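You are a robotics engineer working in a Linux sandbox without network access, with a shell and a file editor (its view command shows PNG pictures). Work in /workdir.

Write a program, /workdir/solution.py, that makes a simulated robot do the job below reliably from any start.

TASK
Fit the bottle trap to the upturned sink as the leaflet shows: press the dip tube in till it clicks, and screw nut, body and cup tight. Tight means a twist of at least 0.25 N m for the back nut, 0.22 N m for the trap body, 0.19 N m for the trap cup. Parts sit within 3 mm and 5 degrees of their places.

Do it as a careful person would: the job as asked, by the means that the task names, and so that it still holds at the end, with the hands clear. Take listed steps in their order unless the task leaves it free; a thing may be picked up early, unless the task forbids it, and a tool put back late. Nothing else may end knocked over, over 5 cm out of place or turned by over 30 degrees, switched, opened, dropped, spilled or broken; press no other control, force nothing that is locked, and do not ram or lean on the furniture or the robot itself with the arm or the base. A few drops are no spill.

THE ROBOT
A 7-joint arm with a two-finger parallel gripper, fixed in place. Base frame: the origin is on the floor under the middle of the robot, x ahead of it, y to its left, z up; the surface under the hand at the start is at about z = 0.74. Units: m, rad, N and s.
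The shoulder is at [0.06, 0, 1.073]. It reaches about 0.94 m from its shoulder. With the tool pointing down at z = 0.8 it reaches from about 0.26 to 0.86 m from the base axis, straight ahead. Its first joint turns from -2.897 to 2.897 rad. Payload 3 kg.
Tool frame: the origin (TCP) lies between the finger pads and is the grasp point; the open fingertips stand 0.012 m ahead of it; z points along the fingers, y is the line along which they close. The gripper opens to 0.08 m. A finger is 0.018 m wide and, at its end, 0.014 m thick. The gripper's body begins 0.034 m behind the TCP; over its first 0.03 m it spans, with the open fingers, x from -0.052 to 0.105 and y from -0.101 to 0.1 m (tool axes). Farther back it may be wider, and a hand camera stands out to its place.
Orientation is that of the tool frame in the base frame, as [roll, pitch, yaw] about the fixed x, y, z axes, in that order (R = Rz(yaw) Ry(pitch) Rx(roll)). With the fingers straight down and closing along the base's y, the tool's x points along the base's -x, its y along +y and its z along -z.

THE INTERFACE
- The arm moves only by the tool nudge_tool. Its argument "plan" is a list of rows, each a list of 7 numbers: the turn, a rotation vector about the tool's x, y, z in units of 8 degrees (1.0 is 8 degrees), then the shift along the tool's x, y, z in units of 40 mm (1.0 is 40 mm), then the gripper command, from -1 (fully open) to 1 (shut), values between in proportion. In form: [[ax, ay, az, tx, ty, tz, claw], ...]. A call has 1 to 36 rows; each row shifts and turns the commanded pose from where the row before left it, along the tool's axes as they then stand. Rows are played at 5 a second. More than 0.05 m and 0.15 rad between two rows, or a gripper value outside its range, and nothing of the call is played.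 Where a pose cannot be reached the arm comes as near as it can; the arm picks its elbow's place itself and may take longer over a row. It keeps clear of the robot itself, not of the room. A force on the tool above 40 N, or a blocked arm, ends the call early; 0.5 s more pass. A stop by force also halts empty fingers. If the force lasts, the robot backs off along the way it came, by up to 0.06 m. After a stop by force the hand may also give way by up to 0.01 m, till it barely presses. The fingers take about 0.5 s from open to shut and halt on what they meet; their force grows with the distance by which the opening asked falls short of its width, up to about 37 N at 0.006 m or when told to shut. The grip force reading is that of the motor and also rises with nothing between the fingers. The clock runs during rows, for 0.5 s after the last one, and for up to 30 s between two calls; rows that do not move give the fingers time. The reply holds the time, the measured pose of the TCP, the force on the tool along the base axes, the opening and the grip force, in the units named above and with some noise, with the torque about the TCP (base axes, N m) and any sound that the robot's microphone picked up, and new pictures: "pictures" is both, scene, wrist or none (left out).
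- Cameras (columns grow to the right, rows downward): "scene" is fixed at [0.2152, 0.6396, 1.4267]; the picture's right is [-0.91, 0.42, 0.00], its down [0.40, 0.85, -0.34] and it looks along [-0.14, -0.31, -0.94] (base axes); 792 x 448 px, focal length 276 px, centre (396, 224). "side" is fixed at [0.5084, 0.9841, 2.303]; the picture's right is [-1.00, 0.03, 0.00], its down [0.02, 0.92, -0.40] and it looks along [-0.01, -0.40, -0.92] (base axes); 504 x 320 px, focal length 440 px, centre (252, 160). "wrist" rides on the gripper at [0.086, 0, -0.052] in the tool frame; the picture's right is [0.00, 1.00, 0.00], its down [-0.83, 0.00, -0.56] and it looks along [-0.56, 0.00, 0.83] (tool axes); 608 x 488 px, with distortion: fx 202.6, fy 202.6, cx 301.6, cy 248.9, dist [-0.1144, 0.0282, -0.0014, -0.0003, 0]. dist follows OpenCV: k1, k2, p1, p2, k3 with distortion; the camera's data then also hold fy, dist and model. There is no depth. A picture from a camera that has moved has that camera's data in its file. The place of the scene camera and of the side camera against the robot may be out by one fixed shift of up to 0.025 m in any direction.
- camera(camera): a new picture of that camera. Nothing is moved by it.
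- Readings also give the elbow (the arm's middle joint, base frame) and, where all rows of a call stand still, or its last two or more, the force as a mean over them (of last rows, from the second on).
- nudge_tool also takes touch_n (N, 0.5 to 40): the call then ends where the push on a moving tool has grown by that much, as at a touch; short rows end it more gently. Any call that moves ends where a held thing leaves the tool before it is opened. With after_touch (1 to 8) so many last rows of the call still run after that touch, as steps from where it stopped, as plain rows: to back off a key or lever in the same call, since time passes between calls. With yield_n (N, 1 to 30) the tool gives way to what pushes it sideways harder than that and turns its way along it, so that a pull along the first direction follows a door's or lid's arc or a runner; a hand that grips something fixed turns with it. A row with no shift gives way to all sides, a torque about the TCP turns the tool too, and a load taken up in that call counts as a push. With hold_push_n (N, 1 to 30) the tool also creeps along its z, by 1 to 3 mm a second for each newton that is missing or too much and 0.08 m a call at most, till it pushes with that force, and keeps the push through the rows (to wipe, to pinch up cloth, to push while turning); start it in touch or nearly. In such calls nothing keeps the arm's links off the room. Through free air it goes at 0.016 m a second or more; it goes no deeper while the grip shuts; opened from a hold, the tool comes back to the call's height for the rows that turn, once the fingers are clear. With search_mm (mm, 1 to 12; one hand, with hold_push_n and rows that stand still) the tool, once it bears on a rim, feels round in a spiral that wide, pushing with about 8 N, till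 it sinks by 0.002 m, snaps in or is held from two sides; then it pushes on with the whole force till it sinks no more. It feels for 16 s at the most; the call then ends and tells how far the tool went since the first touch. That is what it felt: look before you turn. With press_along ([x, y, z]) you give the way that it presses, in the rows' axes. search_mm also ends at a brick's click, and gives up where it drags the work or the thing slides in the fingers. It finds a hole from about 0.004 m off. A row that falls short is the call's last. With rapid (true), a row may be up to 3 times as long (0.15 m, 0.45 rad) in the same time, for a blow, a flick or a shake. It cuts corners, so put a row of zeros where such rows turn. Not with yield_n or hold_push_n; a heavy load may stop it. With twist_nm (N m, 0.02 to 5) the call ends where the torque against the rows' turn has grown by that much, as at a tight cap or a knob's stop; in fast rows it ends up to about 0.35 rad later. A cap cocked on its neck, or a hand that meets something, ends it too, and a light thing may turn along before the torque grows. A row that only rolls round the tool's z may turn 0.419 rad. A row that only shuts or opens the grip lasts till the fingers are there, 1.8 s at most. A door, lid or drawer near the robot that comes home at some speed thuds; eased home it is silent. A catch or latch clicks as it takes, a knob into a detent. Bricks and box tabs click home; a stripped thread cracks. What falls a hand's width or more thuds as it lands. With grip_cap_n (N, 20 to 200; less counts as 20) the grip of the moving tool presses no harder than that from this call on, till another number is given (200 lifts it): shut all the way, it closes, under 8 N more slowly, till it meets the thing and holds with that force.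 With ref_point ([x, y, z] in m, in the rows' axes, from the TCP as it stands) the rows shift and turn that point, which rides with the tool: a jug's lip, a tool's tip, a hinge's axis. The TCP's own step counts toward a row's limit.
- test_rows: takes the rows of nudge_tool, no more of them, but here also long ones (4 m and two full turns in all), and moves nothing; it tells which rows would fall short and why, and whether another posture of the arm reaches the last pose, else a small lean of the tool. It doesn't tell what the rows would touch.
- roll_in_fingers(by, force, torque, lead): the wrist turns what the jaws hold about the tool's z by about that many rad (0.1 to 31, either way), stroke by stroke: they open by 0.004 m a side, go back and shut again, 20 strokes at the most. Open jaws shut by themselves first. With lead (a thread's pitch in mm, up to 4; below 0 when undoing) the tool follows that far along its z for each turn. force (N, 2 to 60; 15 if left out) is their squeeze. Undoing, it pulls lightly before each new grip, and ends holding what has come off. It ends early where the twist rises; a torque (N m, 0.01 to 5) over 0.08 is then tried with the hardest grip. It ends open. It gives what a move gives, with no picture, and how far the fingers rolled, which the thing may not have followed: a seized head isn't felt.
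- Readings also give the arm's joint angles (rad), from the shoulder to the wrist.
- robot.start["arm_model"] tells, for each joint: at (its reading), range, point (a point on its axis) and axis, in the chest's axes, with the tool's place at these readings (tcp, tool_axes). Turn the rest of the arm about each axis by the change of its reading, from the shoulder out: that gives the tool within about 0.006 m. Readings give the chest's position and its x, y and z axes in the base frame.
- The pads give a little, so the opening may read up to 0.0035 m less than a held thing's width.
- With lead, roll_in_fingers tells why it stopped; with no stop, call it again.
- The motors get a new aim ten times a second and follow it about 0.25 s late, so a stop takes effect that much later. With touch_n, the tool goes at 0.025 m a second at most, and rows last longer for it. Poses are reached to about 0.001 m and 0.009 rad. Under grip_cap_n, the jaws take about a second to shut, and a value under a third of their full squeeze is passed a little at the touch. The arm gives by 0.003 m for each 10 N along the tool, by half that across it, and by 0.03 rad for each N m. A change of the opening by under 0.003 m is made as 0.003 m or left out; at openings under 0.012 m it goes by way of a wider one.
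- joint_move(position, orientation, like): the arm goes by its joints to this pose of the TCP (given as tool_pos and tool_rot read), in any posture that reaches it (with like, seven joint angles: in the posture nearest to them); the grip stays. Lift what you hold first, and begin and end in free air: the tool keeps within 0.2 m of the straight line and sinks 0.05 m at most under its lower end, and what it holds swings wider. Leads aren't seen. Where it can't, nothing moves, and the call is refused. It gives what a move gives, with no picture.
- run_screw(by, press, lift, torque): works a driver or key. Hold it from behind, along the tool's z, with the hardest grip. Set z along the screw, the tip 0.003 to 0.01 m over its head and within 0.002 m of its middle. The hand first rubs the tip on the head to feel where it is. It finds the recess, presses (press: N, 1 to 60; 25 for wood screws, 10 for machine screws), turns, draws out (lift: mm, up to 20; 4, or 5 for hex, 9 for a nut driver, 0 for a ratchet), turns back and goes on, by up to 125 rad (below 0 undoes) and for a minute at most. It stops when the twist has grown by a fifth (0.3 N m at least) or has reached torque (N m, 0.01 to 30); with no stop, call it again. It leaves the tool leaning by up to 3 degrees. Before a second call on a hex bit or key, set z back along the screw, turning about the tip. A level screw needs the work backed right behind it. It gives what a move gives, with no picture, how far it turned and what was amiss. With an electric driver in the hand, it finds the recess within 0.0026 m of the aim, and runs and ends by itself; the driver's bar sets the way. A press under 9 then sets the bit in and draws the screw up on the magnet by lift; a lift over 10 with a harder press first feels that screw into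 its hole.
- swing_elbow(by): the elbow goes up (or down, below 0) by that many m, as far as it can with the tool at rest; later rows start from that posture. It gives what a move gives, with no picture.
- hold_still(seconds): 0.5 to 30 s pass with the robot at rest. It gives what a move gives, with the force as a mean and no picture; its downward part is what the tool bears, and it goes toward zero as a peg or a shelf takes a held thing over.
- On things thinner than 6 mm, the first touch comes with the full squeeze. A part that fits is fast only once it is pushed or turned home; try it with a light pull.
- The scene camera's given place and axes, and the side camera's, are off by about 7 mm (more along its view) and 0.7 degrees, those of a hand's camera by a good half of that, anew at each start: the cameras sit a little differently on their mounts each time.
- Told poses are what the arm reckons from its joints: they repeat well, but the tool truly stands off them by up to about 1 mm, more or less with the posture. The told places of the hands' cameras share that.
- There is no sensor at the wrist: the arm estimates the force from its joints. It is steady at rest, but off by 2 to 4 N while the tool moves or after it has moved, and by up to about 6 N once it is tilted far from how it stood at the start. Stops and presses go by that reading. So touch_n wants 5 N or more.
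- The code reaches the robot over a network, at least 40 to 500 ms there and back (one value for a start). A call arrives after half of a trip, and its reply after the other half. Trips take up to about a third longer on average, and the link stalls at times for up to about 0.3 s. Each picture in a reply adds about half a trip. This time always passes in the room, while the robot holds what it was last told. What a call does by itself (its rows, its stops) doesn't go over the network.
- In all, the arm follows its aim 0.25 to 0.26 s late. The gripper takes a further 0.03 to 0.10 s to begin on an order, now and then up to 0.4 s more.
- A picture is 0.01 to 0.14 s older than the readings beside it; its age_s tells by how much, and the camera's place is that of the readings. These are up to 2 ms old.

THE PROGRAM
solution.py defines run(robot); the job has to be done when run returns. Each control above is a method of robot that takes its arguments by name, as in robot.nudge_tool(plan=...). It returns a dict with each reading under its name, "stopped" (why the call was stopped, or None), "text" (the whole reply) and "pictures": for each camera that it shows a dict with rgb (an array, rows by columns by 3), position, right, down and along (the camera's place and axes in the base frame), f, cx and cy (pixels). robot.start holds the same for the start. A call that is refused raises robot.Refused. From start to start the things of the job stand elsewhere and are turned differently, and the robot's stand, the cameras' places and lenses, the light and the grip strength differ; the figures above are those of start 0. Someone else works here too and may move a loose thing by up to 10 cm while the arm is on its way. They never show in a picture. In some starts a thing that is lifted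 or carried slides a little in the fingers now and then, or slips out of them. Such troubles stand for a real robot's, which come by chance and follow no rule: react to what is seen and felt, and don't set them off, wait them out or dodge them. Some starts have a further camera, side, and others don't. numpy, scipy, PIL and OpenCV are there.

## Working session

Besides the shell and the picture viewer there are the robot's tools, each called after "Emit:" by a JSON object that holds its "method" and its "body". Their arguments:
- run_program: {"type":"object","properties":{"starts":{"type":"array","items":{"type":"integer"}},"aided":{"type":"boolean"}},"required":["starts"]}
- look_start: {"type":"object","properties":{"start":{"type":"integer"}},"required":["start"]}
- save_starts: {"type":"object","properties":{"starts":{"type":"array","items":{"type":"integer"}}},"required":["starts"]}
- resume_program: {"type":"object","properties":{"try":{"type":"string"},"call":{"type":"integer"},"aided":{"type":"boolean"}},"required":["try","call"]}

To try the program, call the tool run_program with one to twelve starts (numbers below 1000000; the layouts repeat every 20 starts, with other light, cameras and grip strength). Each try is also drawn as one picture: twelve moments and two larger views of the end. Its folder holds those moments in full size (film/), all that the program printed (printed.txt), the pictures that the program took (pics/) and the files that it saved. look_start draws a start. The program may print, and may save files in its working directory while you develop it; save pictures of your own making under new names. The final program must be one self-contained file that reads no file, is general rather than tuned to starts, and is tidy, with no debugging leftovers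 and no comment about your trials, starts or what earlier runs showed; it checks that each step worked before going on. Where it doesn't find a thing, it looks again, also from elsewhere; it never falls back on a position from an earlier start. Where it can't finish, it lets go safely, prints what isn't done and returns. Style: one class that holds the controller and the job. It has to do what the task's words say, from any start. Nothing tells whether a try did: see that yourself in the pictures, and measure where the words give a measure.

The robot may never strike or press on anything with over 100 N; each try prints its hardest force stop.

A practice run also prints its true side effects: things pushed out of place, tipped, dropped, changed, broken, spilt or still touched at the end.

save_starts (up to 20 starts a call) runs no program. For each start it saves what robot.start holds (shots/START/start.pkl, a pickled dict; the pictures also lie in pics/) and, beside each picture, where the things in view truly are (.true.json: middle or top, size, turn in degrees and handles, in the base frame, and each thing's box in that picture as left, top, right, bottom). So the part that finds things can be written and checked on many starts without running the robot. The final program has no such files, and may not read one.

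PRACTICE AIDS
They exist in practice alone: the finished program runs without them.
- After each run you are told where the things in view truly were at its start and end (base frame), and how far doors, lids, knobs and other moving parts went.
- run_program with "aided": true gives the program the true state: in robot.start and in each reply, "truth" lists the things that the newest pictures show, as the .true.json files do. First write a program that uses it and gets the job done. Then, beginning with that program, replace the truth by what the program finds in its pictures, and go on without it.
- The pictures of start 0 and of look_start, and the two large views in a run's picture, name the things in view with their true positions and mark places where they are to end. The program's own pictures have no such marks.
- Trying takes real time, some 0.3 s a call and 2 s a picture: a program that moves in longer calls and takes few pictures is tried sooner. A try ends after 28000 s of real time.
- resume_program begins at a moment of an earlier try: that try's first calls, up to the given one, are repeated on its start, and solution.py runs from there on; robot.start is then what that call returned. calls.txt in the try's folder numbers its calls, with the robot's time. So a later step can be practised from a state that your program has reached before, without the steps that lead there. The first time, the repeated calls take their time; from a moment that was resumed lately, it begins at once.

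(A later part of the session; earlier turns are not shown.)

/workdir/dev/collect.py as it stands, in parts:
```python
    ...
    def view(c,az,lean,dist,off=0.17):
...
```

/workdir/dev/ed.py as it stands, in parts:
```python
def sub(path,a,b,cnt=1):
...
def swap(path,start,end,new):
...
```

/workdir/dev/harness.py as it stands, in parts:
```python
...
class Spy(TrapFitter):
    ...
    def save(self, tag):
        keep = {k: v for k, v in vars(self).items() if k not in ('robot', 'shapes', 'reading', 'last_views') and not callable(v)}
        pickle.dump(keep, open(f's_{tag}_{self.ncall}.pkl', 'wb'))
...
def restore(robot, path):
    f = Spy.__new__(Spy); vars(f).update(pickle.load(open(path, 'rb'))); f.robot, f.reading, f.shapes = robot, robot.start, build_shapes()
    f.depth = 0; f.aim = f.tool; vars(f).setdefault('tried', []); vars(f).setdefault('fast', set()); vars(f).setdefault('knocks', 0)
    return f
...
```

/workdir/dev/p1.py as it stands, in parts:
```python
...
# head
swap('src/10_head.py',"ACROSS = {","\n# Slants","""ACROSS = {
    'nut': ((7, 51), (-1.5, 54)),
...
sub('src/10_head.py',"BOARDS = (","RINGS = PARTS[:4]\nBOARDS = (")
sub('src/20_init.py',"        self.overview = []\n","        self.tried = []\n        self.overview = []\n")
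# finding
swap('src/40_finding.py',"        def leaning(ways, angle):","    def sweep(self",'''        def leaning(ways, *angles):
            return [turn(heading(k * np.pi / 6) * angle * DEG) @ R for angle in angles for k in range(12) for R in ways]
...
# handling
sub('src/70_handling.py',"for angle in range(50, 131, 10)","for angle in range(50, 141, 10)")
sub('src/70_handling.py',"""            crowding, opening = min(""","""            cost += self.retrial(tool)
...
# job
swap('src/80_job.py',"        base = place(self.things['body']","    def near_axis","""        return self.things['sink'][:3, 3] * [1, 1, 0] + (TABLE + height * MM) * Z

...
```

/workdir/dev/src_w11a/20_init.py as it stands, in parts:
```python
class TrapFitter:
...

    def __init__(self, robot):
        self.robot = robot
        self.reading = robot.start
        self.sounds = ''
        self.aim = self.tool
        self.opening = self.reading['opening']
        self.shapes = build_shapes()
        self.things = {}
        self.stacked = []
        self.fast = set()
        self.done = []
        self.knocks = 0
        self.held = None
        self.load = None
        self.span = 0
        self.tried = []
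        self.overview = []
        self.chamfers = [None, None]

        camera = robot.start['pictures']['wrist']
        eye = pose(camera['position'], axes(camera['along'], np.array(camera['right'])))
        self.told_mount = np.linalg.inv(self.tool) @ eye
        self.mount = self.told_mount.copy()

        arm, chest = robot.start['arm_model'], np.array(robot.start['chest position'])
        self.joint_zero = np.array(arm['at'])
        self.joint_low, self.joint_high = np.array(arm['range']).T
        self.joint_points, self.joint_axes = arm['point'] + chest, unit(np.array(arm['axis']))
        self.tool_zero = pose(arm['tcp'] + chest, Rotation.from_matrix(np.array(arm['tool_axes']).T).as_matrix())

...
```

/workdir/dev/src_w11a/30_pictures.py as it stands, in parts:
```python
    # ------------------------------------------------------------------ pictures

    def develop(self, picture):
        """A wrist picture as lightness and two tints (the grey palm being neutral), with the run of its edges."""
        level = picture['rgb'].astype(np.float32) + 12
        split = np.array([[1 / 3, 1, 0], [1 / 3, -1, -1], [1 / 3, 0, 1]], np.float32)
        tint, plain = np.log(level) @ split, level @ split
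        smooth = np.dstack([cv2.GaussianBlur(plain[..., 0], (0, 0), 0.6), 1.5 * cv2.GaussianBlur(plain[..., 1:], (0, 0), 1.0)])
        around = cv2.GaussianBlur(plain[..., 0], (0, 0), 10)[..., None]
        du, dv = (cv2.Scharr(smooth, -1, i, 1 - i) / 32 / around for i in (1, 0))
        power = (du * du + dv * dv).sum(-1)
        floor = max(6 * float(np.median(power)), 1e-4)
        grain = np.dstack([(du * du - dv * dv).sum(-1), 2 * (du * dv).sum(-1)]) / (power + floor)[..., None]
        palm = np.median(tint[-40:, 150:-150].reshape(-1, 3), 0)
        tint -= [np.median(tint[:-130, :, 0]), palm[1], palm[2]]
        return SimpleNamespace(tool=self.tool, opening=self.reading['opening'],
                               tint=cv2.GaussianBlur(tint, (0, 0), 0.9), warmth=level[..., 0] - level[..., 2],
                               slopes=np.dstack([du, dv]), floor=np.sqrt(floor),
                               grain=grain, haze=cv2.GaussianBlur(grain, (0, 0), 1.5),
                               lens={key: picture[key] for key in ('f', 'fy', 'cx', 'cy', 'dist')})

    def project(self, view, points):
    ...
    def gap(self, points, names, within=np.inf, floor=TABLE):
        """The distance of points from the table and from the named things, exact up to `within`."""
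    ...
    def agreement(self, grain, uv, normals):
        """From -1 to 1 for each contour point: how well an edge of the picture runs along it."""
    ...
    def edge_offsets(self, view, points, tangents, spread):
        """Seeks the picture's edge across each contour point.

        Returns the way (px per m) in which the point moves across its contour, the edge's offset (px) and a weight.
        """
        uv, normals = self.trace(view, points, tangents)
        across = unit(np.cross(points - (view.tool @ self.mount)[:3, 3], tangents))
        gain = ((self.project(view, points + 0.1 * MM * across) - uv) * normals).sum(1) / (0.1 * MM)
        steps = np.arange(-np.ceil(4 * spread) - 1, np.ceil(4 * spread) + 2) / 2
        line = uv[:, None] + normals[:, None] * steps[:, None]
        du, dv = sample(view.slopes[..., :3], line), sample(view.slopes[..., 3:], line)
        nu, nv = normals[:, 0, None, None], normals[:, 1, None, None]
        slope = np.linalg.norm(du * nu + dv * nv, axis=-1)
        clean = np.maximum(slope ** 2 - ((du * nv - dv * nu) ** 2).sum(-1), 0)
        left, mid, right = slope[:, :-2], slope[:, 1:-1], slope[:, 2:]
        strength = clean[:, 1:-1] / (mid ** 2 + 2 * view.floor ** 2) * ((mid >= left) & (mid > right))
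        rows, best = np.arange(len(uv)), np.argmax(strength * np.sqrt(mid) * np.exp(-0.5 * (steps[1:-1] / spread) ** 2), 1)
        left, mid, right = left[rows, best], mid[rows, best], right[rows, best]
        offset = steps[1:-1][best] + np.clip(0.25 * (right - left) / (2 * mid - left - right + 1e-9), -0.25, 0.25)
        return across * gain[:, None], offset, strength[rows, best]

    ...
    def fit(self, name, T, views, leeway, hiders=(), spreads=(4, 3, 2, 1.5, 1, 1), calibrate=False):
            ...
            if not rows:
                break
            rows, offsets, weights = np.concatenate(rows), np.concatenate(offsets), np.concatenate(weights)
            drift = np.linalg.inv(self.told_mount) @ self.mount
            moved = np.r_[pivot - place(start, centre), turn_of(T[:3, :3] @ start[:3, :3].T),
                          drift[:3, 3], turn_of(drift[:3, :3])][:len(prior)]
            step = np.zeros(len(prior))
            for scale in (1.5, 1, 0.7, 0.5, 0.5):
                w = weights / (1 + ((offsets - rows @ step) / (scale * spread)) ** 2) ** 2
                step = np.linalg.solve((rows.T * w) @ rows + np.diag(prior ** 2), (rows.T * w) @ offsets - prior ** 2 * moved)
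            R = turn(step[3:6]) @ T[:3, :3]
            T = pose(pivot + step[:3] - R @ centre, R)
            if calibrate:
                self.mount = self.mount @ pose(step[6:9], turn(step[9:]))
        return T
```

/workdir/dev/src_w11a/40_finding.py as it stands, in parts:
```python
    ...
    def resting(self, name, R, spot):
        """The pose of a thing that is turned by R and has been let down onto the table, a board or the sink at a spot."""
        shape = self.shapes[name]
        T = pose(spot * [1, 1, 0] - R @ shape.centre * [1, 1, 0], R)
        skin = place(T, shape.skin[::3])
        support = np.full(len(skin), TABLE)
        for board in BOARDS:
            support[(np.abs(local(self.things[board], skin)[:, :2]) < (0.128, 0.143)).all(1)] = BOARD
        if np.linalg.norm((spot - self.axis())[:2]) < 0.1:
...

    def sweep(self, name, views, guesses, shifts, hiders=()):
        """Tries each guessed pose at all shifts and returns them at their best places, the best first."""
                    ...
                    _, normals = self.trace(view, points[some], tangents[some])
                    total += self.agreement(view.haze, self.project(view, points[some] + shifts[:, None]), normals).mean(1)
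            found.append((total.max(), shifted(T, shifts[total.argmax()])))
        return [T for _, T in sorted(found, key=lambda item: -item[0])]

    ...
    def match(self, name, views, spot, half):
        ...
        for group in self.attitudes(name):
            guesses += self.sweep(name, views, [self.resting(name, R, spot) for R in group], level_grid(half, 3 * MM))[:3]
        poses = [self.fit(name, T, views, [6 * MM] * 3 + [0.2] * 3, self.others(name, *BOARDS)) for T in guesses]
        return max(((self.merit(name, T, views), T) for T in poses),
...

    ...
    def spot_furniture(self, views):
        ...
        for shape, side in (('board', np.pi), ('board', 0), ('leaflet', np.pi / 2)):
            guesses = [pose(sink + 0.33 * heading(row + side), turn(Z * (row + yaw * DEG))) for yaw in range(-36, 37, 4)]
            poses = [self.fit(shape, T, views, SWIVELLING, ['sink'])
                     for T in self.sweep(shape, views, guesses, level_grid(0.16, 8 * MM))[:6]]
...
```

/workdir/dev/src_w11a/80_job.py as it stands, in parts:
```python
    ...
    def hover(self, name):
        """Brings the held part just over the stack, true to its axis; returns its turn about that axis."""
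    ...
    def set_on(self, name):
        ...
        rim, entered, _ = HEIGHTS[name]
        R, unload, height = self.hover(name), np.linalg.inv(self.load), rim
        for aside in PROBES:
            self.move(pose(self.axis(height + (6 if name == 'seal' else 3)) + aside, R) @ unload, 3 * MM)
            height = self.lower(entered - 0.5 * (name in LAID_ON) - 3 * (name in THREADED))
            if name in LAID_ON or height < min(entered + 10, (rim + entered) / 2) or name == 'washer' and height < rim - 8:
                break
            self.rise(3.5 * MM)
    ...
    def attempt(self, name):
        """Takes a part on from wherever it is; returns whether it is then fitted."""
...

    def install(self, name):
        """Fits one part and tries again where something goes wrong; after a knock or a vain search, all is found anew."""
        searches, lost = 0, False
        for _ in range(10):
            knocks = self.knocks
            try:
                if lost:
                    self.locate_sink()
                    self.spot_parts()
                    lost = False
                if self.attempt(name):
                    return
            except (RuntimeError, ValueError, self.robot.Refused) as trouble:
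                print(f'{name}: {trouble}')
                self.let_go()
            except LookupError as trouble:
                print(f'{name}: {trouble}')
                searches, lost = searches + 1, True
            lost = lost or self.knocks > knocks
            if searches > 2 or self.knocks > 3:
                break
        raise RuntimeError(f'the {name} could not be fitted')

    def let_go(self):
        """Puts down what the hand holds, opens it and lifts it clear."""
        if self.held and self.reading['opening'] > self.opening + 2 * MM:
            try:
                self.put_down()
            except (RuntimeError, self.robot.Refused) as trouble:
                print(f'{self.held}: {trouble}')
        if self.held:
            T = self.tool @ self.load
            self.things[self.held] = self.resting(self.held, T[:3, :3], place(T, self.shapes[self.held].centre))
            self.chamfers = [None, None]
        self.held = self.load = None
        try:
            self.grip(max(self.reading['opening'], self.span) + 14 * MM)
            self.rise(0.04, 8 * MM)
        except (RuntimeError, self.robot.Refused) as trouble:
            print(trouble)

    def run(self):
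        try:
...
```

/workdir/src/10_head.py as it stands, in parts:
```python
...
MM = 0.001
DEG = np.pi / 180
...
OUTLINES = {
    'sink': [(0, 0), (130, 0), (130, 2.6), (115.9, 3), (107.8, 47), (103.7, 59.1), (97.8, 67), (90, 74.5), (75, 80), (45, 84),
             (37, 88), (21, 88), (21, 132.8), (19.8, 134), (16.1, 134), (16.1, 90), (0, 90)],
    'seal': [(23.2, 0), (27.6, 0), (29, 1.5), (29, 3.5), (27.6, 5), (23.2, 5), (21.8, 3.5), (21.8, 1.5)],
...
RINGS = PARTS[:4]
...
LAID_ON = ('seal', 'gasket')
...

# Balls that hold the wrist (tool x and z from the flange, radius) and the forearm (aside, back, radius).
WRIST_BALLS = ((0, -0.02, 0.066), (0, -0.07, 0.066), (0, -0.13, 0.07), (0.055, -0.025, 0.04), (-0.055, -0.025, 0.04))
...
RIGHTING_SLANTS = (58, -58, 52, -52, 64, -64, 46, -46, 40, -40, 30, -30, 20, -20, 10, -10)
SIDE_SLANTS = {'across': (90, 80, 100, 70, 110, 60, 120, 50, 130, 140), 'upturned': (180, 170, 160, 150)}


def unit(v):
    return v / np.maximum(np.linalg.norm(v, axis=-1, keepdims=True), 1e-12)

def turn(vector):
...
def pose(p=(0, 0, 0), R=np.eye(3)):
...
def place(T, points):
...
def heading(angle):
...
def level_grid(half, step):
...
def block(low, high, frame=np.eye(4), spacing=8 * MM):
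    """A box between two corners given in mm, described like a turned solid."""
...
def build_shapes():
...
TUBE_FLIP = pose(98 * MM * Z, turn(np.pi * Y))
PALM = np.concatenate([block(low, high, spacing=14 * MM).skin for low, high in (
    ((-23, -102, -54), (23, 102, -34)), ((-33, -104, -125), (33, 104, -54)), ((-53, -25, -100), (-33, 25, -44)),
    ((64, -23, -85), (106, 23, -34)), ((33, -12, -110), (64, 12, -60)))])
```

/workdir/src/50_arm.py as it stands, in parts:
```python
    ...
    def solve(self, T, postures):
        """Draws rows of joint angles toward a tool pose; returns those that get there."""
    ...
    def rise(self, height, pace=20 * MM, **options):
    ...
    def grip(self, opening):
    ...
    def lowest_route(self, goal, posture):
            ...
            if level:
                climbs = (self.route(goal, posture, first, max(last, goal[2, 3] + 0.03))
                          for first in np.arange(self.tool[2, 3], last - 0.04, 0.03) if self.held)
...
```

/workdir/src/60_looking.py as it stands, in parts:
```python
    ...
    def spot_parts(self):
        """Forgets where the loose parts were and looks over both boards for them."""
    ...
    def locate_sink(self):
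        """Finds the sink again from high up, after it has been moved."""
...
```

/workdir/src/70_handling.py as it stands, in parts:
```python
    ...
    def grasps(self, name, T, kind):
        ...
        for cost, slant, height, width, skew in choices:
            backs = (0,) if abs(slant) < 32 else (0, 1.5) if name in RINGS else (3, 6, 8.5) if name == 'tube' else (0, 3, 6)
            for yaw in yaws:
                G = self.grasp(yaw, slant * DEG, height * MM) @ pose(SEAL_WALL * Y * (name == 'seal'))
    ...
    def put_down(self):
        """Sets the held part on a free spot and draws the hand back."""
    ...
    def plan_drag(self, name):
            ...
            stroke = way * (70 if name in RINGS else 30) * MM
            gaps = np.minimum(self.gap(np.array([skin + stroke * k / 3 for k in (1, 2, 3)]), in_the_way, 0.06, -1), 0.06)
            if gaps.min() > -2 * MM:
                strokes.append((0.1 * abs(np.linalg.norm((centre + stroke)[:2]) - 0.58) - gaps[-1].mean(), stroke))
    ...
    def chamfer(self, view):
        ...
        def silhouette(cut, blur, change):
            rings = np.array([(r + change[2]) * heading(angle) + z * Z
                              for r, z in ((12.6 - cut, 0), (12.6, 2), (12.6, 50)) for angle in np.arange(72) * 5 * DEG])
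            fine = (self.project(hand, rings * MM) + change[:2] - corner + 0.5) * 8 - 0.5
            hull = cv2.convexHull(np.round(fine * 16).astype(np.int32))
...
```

```bash
cd /workdir; python - <<'E'
import sys; sys.path.insert(0,'dev')
from ed import *
sub('src/50_arm.py',"max(last, goal[2, 3] + 0.03))","max(last, goal[2, 3] + 0.02) + 0.015)")
sub('src/10_head.py',"""(90, 74.5), (75, 80), (45, 84),
             (37, 88), (21, 88),""","""(90, 74.5), (75, 80),
             (45, 84), (37, 88), (21, 88),""")
sub('src/10_head.py',"""PALM = np.concatenate([block(low, high, spacing=14 * MM).skin for low, high in (
    ((-23, -102, -54), (23, 102, -34)), ((-33, -104, -125), (33, 104, -54)), ((-53, -25, -100), (-33, 25, -44)),
    ((64, -23, -85), (106, 23, -34)), ((33, -12, -110), (64, 12, -60)))])

""","""PALM = np.concatenate([block(low, high, spacing=14 * MM).skin for low, high in PALM_BLOCKS])
""")
sub('src/10_head.py',"""# Balls that hold the wrist""","""# Boxes (mm, tool frame) that hold the gripper's body and its camera.
PALM_BLOCKS = (((-23, -102, -54), (23, 102, -34)), ((-33, -104, -125), (33, 104, -54)),
               ((-53, -25, -100), (-33, 25, -44)), ((64, -23, -85), (106, 23, -34)), ((33, -12, -110), (64, 12, -60)))

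# Balls that hold the wrist""")
sub('src/30_pictures.py',"""        smooth = np.dstack([cv2.GaussianBlur(plain[..., 0], (0, 0), 0.6), 1.5 * cv2.GaussianBlur(plain[..., 1:], (0, 0), 1.0)])
""","""        smooth = np.dstack([cv2.GaussianBlur(plain[..., 0], (0, 0), 0.6),
                            1.5 * cv2.GaussianBlur(plain[..., 1:], (0, 0), 1.0)])
""")
sub('src/30_pictures.py',"""        rows, best = np.arange(len(uv)), np.argmax(strength * np.sqrt(mid) * np.exp(-0.5 * (steps[1:-1] / spread) ** 2), 1)
""","""        nearness = np.exp(-0.5 * (steps[1:-1] / spread) ** 2)
        rows, best = np.arange(len(uv)), np.argmax(strength * np.sqrt(mid) * nearness, 1)
""")
sub('src/30_pictures.py',"""                w = weights / (1 + ((offsets - rows @ step) / (scale * spread)) ** 2) ** 2
                step = np.linalg.solve((rows.T * w) @ rows + np.diag(prior ** 2), (rows.T * w) @ offsets - prior ** 2 * moved)
""","""                weighted = rows.T * weights / (1 + ((offsets - rows @ step) / (scale * spread)) ** 2) ** 2
                step = np.linalg.solve(weighted @ rows + np.diag(prior ** 2), weighted @ offsets - prior ** 2 * moved)
""")
sub('src/30_pictures.py',"    # ------------------------------------------------------------------ pictures","\n    # ------------------------------------------------------------------ pictures")
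sub('src/40_finding.py','''"""The pose of a thing that is turned by R and has been let down onto the table, a board or the sink at a spot."""''','''"""The pose of a thing that is turned by R and let down at a spot onto the table, a board or the sink."""''')
sub('src/40_finding.py',"""                    total += self.agreement(view.haze, self.project(view, points[some] + shifts[:, None]), normals).mean(1)
""","""                    uv = self.project(view, points[some] + shifts[:, None])
                    total += self.agreement(view.haze, uv, normals).mean(1)
""")
sub('src/40_finding.py',"""            guesses += self.sweep(name, views, [self.resting(name, R, spot) for R in group], level_grid(half, 3 * MM))[:3]
""","""            at_rest = [self.resting(name, R, spot) for R in group]
            guesses += self.sweep(name, views, at_rest, level_grid(half, 3 * MM))[:3]
""")
sub('src/40_finding.py',"""            guesses = [pose(sink + 0.33 * heading(row + side), turn(Z * (row + yaw * DEG))) for yaw in range(-36, 37, 4)]
""","""            beside = sink + 0.33 * heading(row + side)
            guesses = [pose(beside, turn(Z * (row + yaw * DEG))) for yaw in range(-36, 37, 4)]
""")
sub('src/70_handling.py',"""            backs = (0,) if abs(slant) < 32 else (0, 1.5) if name in RINGS else (3, 6, 8.5) if name == 'tube' else (0, 3, 6)
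""","""            backs = (0,) if abs(slant) < 32 else SETBACKS.get(name, (0, 1.5))
""")
sub('src/10_head.py',"""SIDE_SLANTS = {""","""SIDE_SLANTS = {""")
sub('src/10_head.py',"""'upturned': (180, 170, 160, 150)}
""","""'upturned': (180, 170, 160, 150)}

# How far (mm) a slanted grasp on one of the larger parts may stay back from its place.
SETBACKS = {'body': (0, 3, 6), 'tube': (3, 6, 8.5), 'cup': (0, 3, 6)}
""")
sub('src/70_handling.py',"""            gaps = np.minimum(self.gap(np.array([skin + stroke * k / 3 for k in (1, 2, 3)]), in_the_way, 0.06, -1), 0.06)
""","""            swept = np.array([skin + stroke * k / 3 for k in (1, 2, 3)])
            gaps = np.minimum(self.gap(swept, in_the_way, 0.06, -1), 0.06)
""")
sub('src/70_handling.py',"""            rings = np.array([(r + change[2]) * heading(angle) + z * Z
                              for r, z in ((12.6 - cut, 0), (12.6, 2), (12.6, 50)) for angle in np.arange(72) * 5 * DEG])
""","""            rings = np.array([(r + change[2]) * heading(k * 5 * DEG) + z * Z
                              for r, z in ((12.6 - cut, 0), (12.6, 2), (12.6, 50)) for k in range(72)])
""")
sub('src/80_job.py',"""        R, unload, height = self.hover(name), np.linalg.inv(self.load), rim
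""","""        through = rim - 8 if name == 'washer' else min(entered + 10, (rim + entered) / 2)
        R, unload, height = self.hover(name), np.linalg.inv(self.load), rim
""")
sub('src/80_job.py',"""            if name in LAID_ON or height < min(entered + 10, (rim + entered) / 2) or name == 'washer' and height < rim - 8:
""","""            if name in LAID_ON or height < through:
""")
swap('src/80_job.py',"    def install(self","    def run(self",'''    def install(self, name):
        """Fits one part, trying again where something goes wrong; after a knock or a vain search all is found anew."""
        searches, lost = 0, False
        for _ in range(10):
            setbacks = searches + self.knocks
            try:
                if lost:
                    self.locate_sink()
                    self.spot_parts()
                    lost = False
                if self.attempt(name):
                    return
            except self.troubles as trouble:
                print(f'{name}: {trouble}')
                searches += isinstance(trouble, LookupError)
                self.let_go()
            lost = lost or searches + self.knocks > setbacks
            if searches > 2 or self.knocks > 3:
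                break
        raise RuntimeError(f'the {name} could not be fitted')

    def let_go(self):
        """Puts down what the hand holds, opens it and lifts it clear."""
        if self.held and self.reading['opening'] > self.opening + 2 * MM:
            try:
                self.put_down()
            except self.troubles as trouble:
                print(f'putting down: {trouble}')
        if self.held:
            T = self.tool @ self.load
            self.things[self.held] = self.resting(self.held, T[:3, :3], place(T, self.shapes[self.held].centre))
            self.chamfers = [None, None]
        self.held = self.load = None
        try:
            self.grip(max(self.reading['opening'], self.span) + 14 * MM)
            self.rise(0.04, 8 * MM)
        except self.troubles as trouble:
            print(f'letting go: {trouble}')

''')
swap('src/20_init.py',"    def __init__","        camera = ",'''    def __init__(self, robot):
        self.robot = robot
        self.troubles = (RuntimeError, ValueError, LookupError, robot.Refused)
        self.reading = robot.start
        self.aim = self.tool                    # the commanded pose of the tool
        self.opening = self.reading['opening']  # the commanded opening
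        self.sounds = ''
        self.knocks = 0

        self.shapes = build_shapes()
        self.things = {}                        # the poses of what has been found
        self.overview = []                      # pictures of the whole table
        self.stacked = []                       # parts that are on the sink, at home or on their way there
        self.fast = set()                       # parts that no longer lift off
        self.done = []

        self.held = None                        # the part in the hand,
        self.load = None                        # its pose in the tool frame
        self.span = 0                           # and its width between the fingers
        self.tried = []                         # tool poses at which parts were taken
        self.chamfers = [None, None]            # how chamfered the tube's bottom and top looked

''')
E
sed -i 's/f=TrapFitter(SimpleNamespace(start=\(.*\)))$/f=TrapFitter(SimpleNamespace(Refused=OSError,start=\1))/' dev/off.py; grep -n "TrapFitter(" dev/off.py dev/t9.py; sed -i "s/f.depth = 0; f.aim = f.tool;/f.depth = 0; f.aim = f.tool; f.troubles = (RuntimeError, ValueError, LookupError, robot.Refused);/; s/not in ('robot', 'shapes',/not in ('robot', 'troubles', 'shapes',/" dev/harness.py
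awk 'length > 120 {print FILENAME": "FNR": "length}' src/*.py; cat src/*.py > /tmp/s.py; python - <<'E'
import ast,re
s=open('/tmp/s.py').read(); t=ast.parse(s)
names=[n.name for n in ast.walk(t) if isinstance(n,ast.FunctionDef)]+[x.id for n in t.body if isinstance(n,ast.Assign) for tt in n.targets for x in ast.walk(tt) if isinstance(x,ast.Name)]
print([n for n in names if len(re.findall(r'\b'+n+r'\b',s))<2])
for f in ast.walk(t):
    if isinstance(f,ast.FunctionDef):
        st={x.id for x in ast.walk(f) if isinstance(x,ast.Name) and isinstance(x.ctx,ast.Store)}|{a.arg for a in f.args.args}; ld={x.id for x in ast.walk(f) if isinstance(x,ast.Name) and isinstance(x.ctx,ast.Load)}
        u=st-ld-{'_','self'}
        if u: print(f.name,u)
E
grep -n -B3 -A3 '^class \|^def run\|# ----' /tmp/s.py | grep -v '^--$' | cut -c1-60 | head -70
```

```text
dev/off.py:10:    f=TrapFitter(SimpleNamespace(Refused=OSError,start=st))
dev/off.py:29:    f=TrapFitter(SimpleNamespace(Refused=OSError,start=pickle.load(open(f'/workdir/shots/{s%20}/start.pkl','rb'))))
dev/t9.py:37:    st=pickle.load(open(f'/workdir/shots/{s%20}/start.pkl','rb')); f=TrapFitter(SimpleNamespace(start=st)); r=RES[s]
['__init__']
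307-PALM = np.concatenate([block(low, high, spacing=14 * MM)
308-
309-
310:class TrapFitter:
311-    """The controller (pictures, arm and hand) and the j
312-
313-    def __init__(self, robot):
351-    def joints(self):
352-        return np.array(self.reading['joint angles'])
353-
354:    # --------------------------------------------------
355-
356-    def develop(self, picture):
357-        """A wrist picture as lightness and two tints (t
523-        return T
524-
525-
526:    # --------------------------------------------------
527-
528-    def chart(self, views, centre, half, height):
529-        """The pictures' tints laid onto a level plane a
682-        self.things['leaflet'] = found.pop()
683-        self.things.update(zip(BOARDS, sorted(found, key
684-
685:    # --------------------------------------------------
686-
687-    def chain(self, postures):
688-        """The tool's places and axes, and the joints' p
908-            self.swing(pose(p[0], R[0]), middle, halving
909-            self.swing(goal, posture, halvings - 1)
910-
911:    # --------------------------------------------------
912-
913-    def picture(self):
914-        self.play([STILL], pictures='wrist')
1118-        if strict and score * min(self.colour_share(nam
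1119-            raise RuntimeError(f'the {name} is not seen
1120-
1121:    # -------------------------------------------------
1122-
1123-    @staticmethod
1124-    def grasp(yaw, slant, height):
1464-            self.put_down()
1465-        raise RuntimeError(f'the {name} does not come t
1466-
1467:    # -------------------------------------------------
1468-
1469-    def axis(self, height=0.0):
1470-        """The point of the stack's axis at a height (m
1803-            self.let_go()
1804-
1805-
1806:def run(robot):
1807-    TrapFitter(robot).run()
```

```bash
cd /workdir; wc -l src/*.py; cat dev/mk.sh; cat dev/sum.sh; ls runs | tail -20
```

```text
  308 src/10_head.py
   44 src/20_init.py
  172 src/30_pictures.py
  159 src/40_finding.py
  226 src/50_arm.py
  210 src/60_looking.py
  346 src/70_handling.py
  338 src/80_job.py
    4 src/90_run.py
 1807 total
# mk.sh [resume-state|-] [stop-after]
cd /workdir; cat src/*.py dev/harness.py > solution.py
[ -n "$1" ] && [ "$1" != - ] && sed -i "s#^RESUME = None#RESUME = '$(realpath $1)'#" solution.py
[ -n "$2" ] && sed -i "s#^STOP_AFTER = None#STOP_AFTER = '$2'#" solution.py
python -c "import solution" && rm -f log.txt
# sum.sh run-folders : only the unusual lines
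for r in "$@"; do echo "=== $r"; grep -E 'REFUSED|leant|blocked|Traceback|chamfer view|locate_sink|> comb|> put_down|< tighten = F|resists|ARMROOM|> drag|passed its limit|< press = F|thud|crack|< (pick|hover|set_on|screw|put_down|measure_chamfer|press|comb) = RAISED' $r/log.txt | cut -c1-170; echo lowers: $(grep '< lower' $r/log.txt | awk '{printf "%s ", $5}' | tr ' ' '\n' | uniq -c | awk '{printf "%s x%s, ", $2, $1}'); done
049_start32
049_start33
049_start34
049_start35
049_start38
049_start39
050_start1
050_start11
050_start13
050_start16
050_start19
050_start3
050_start5
050_start9
051_start13
051_start25
051_start3
051_start32
051_start5
051_start9
```

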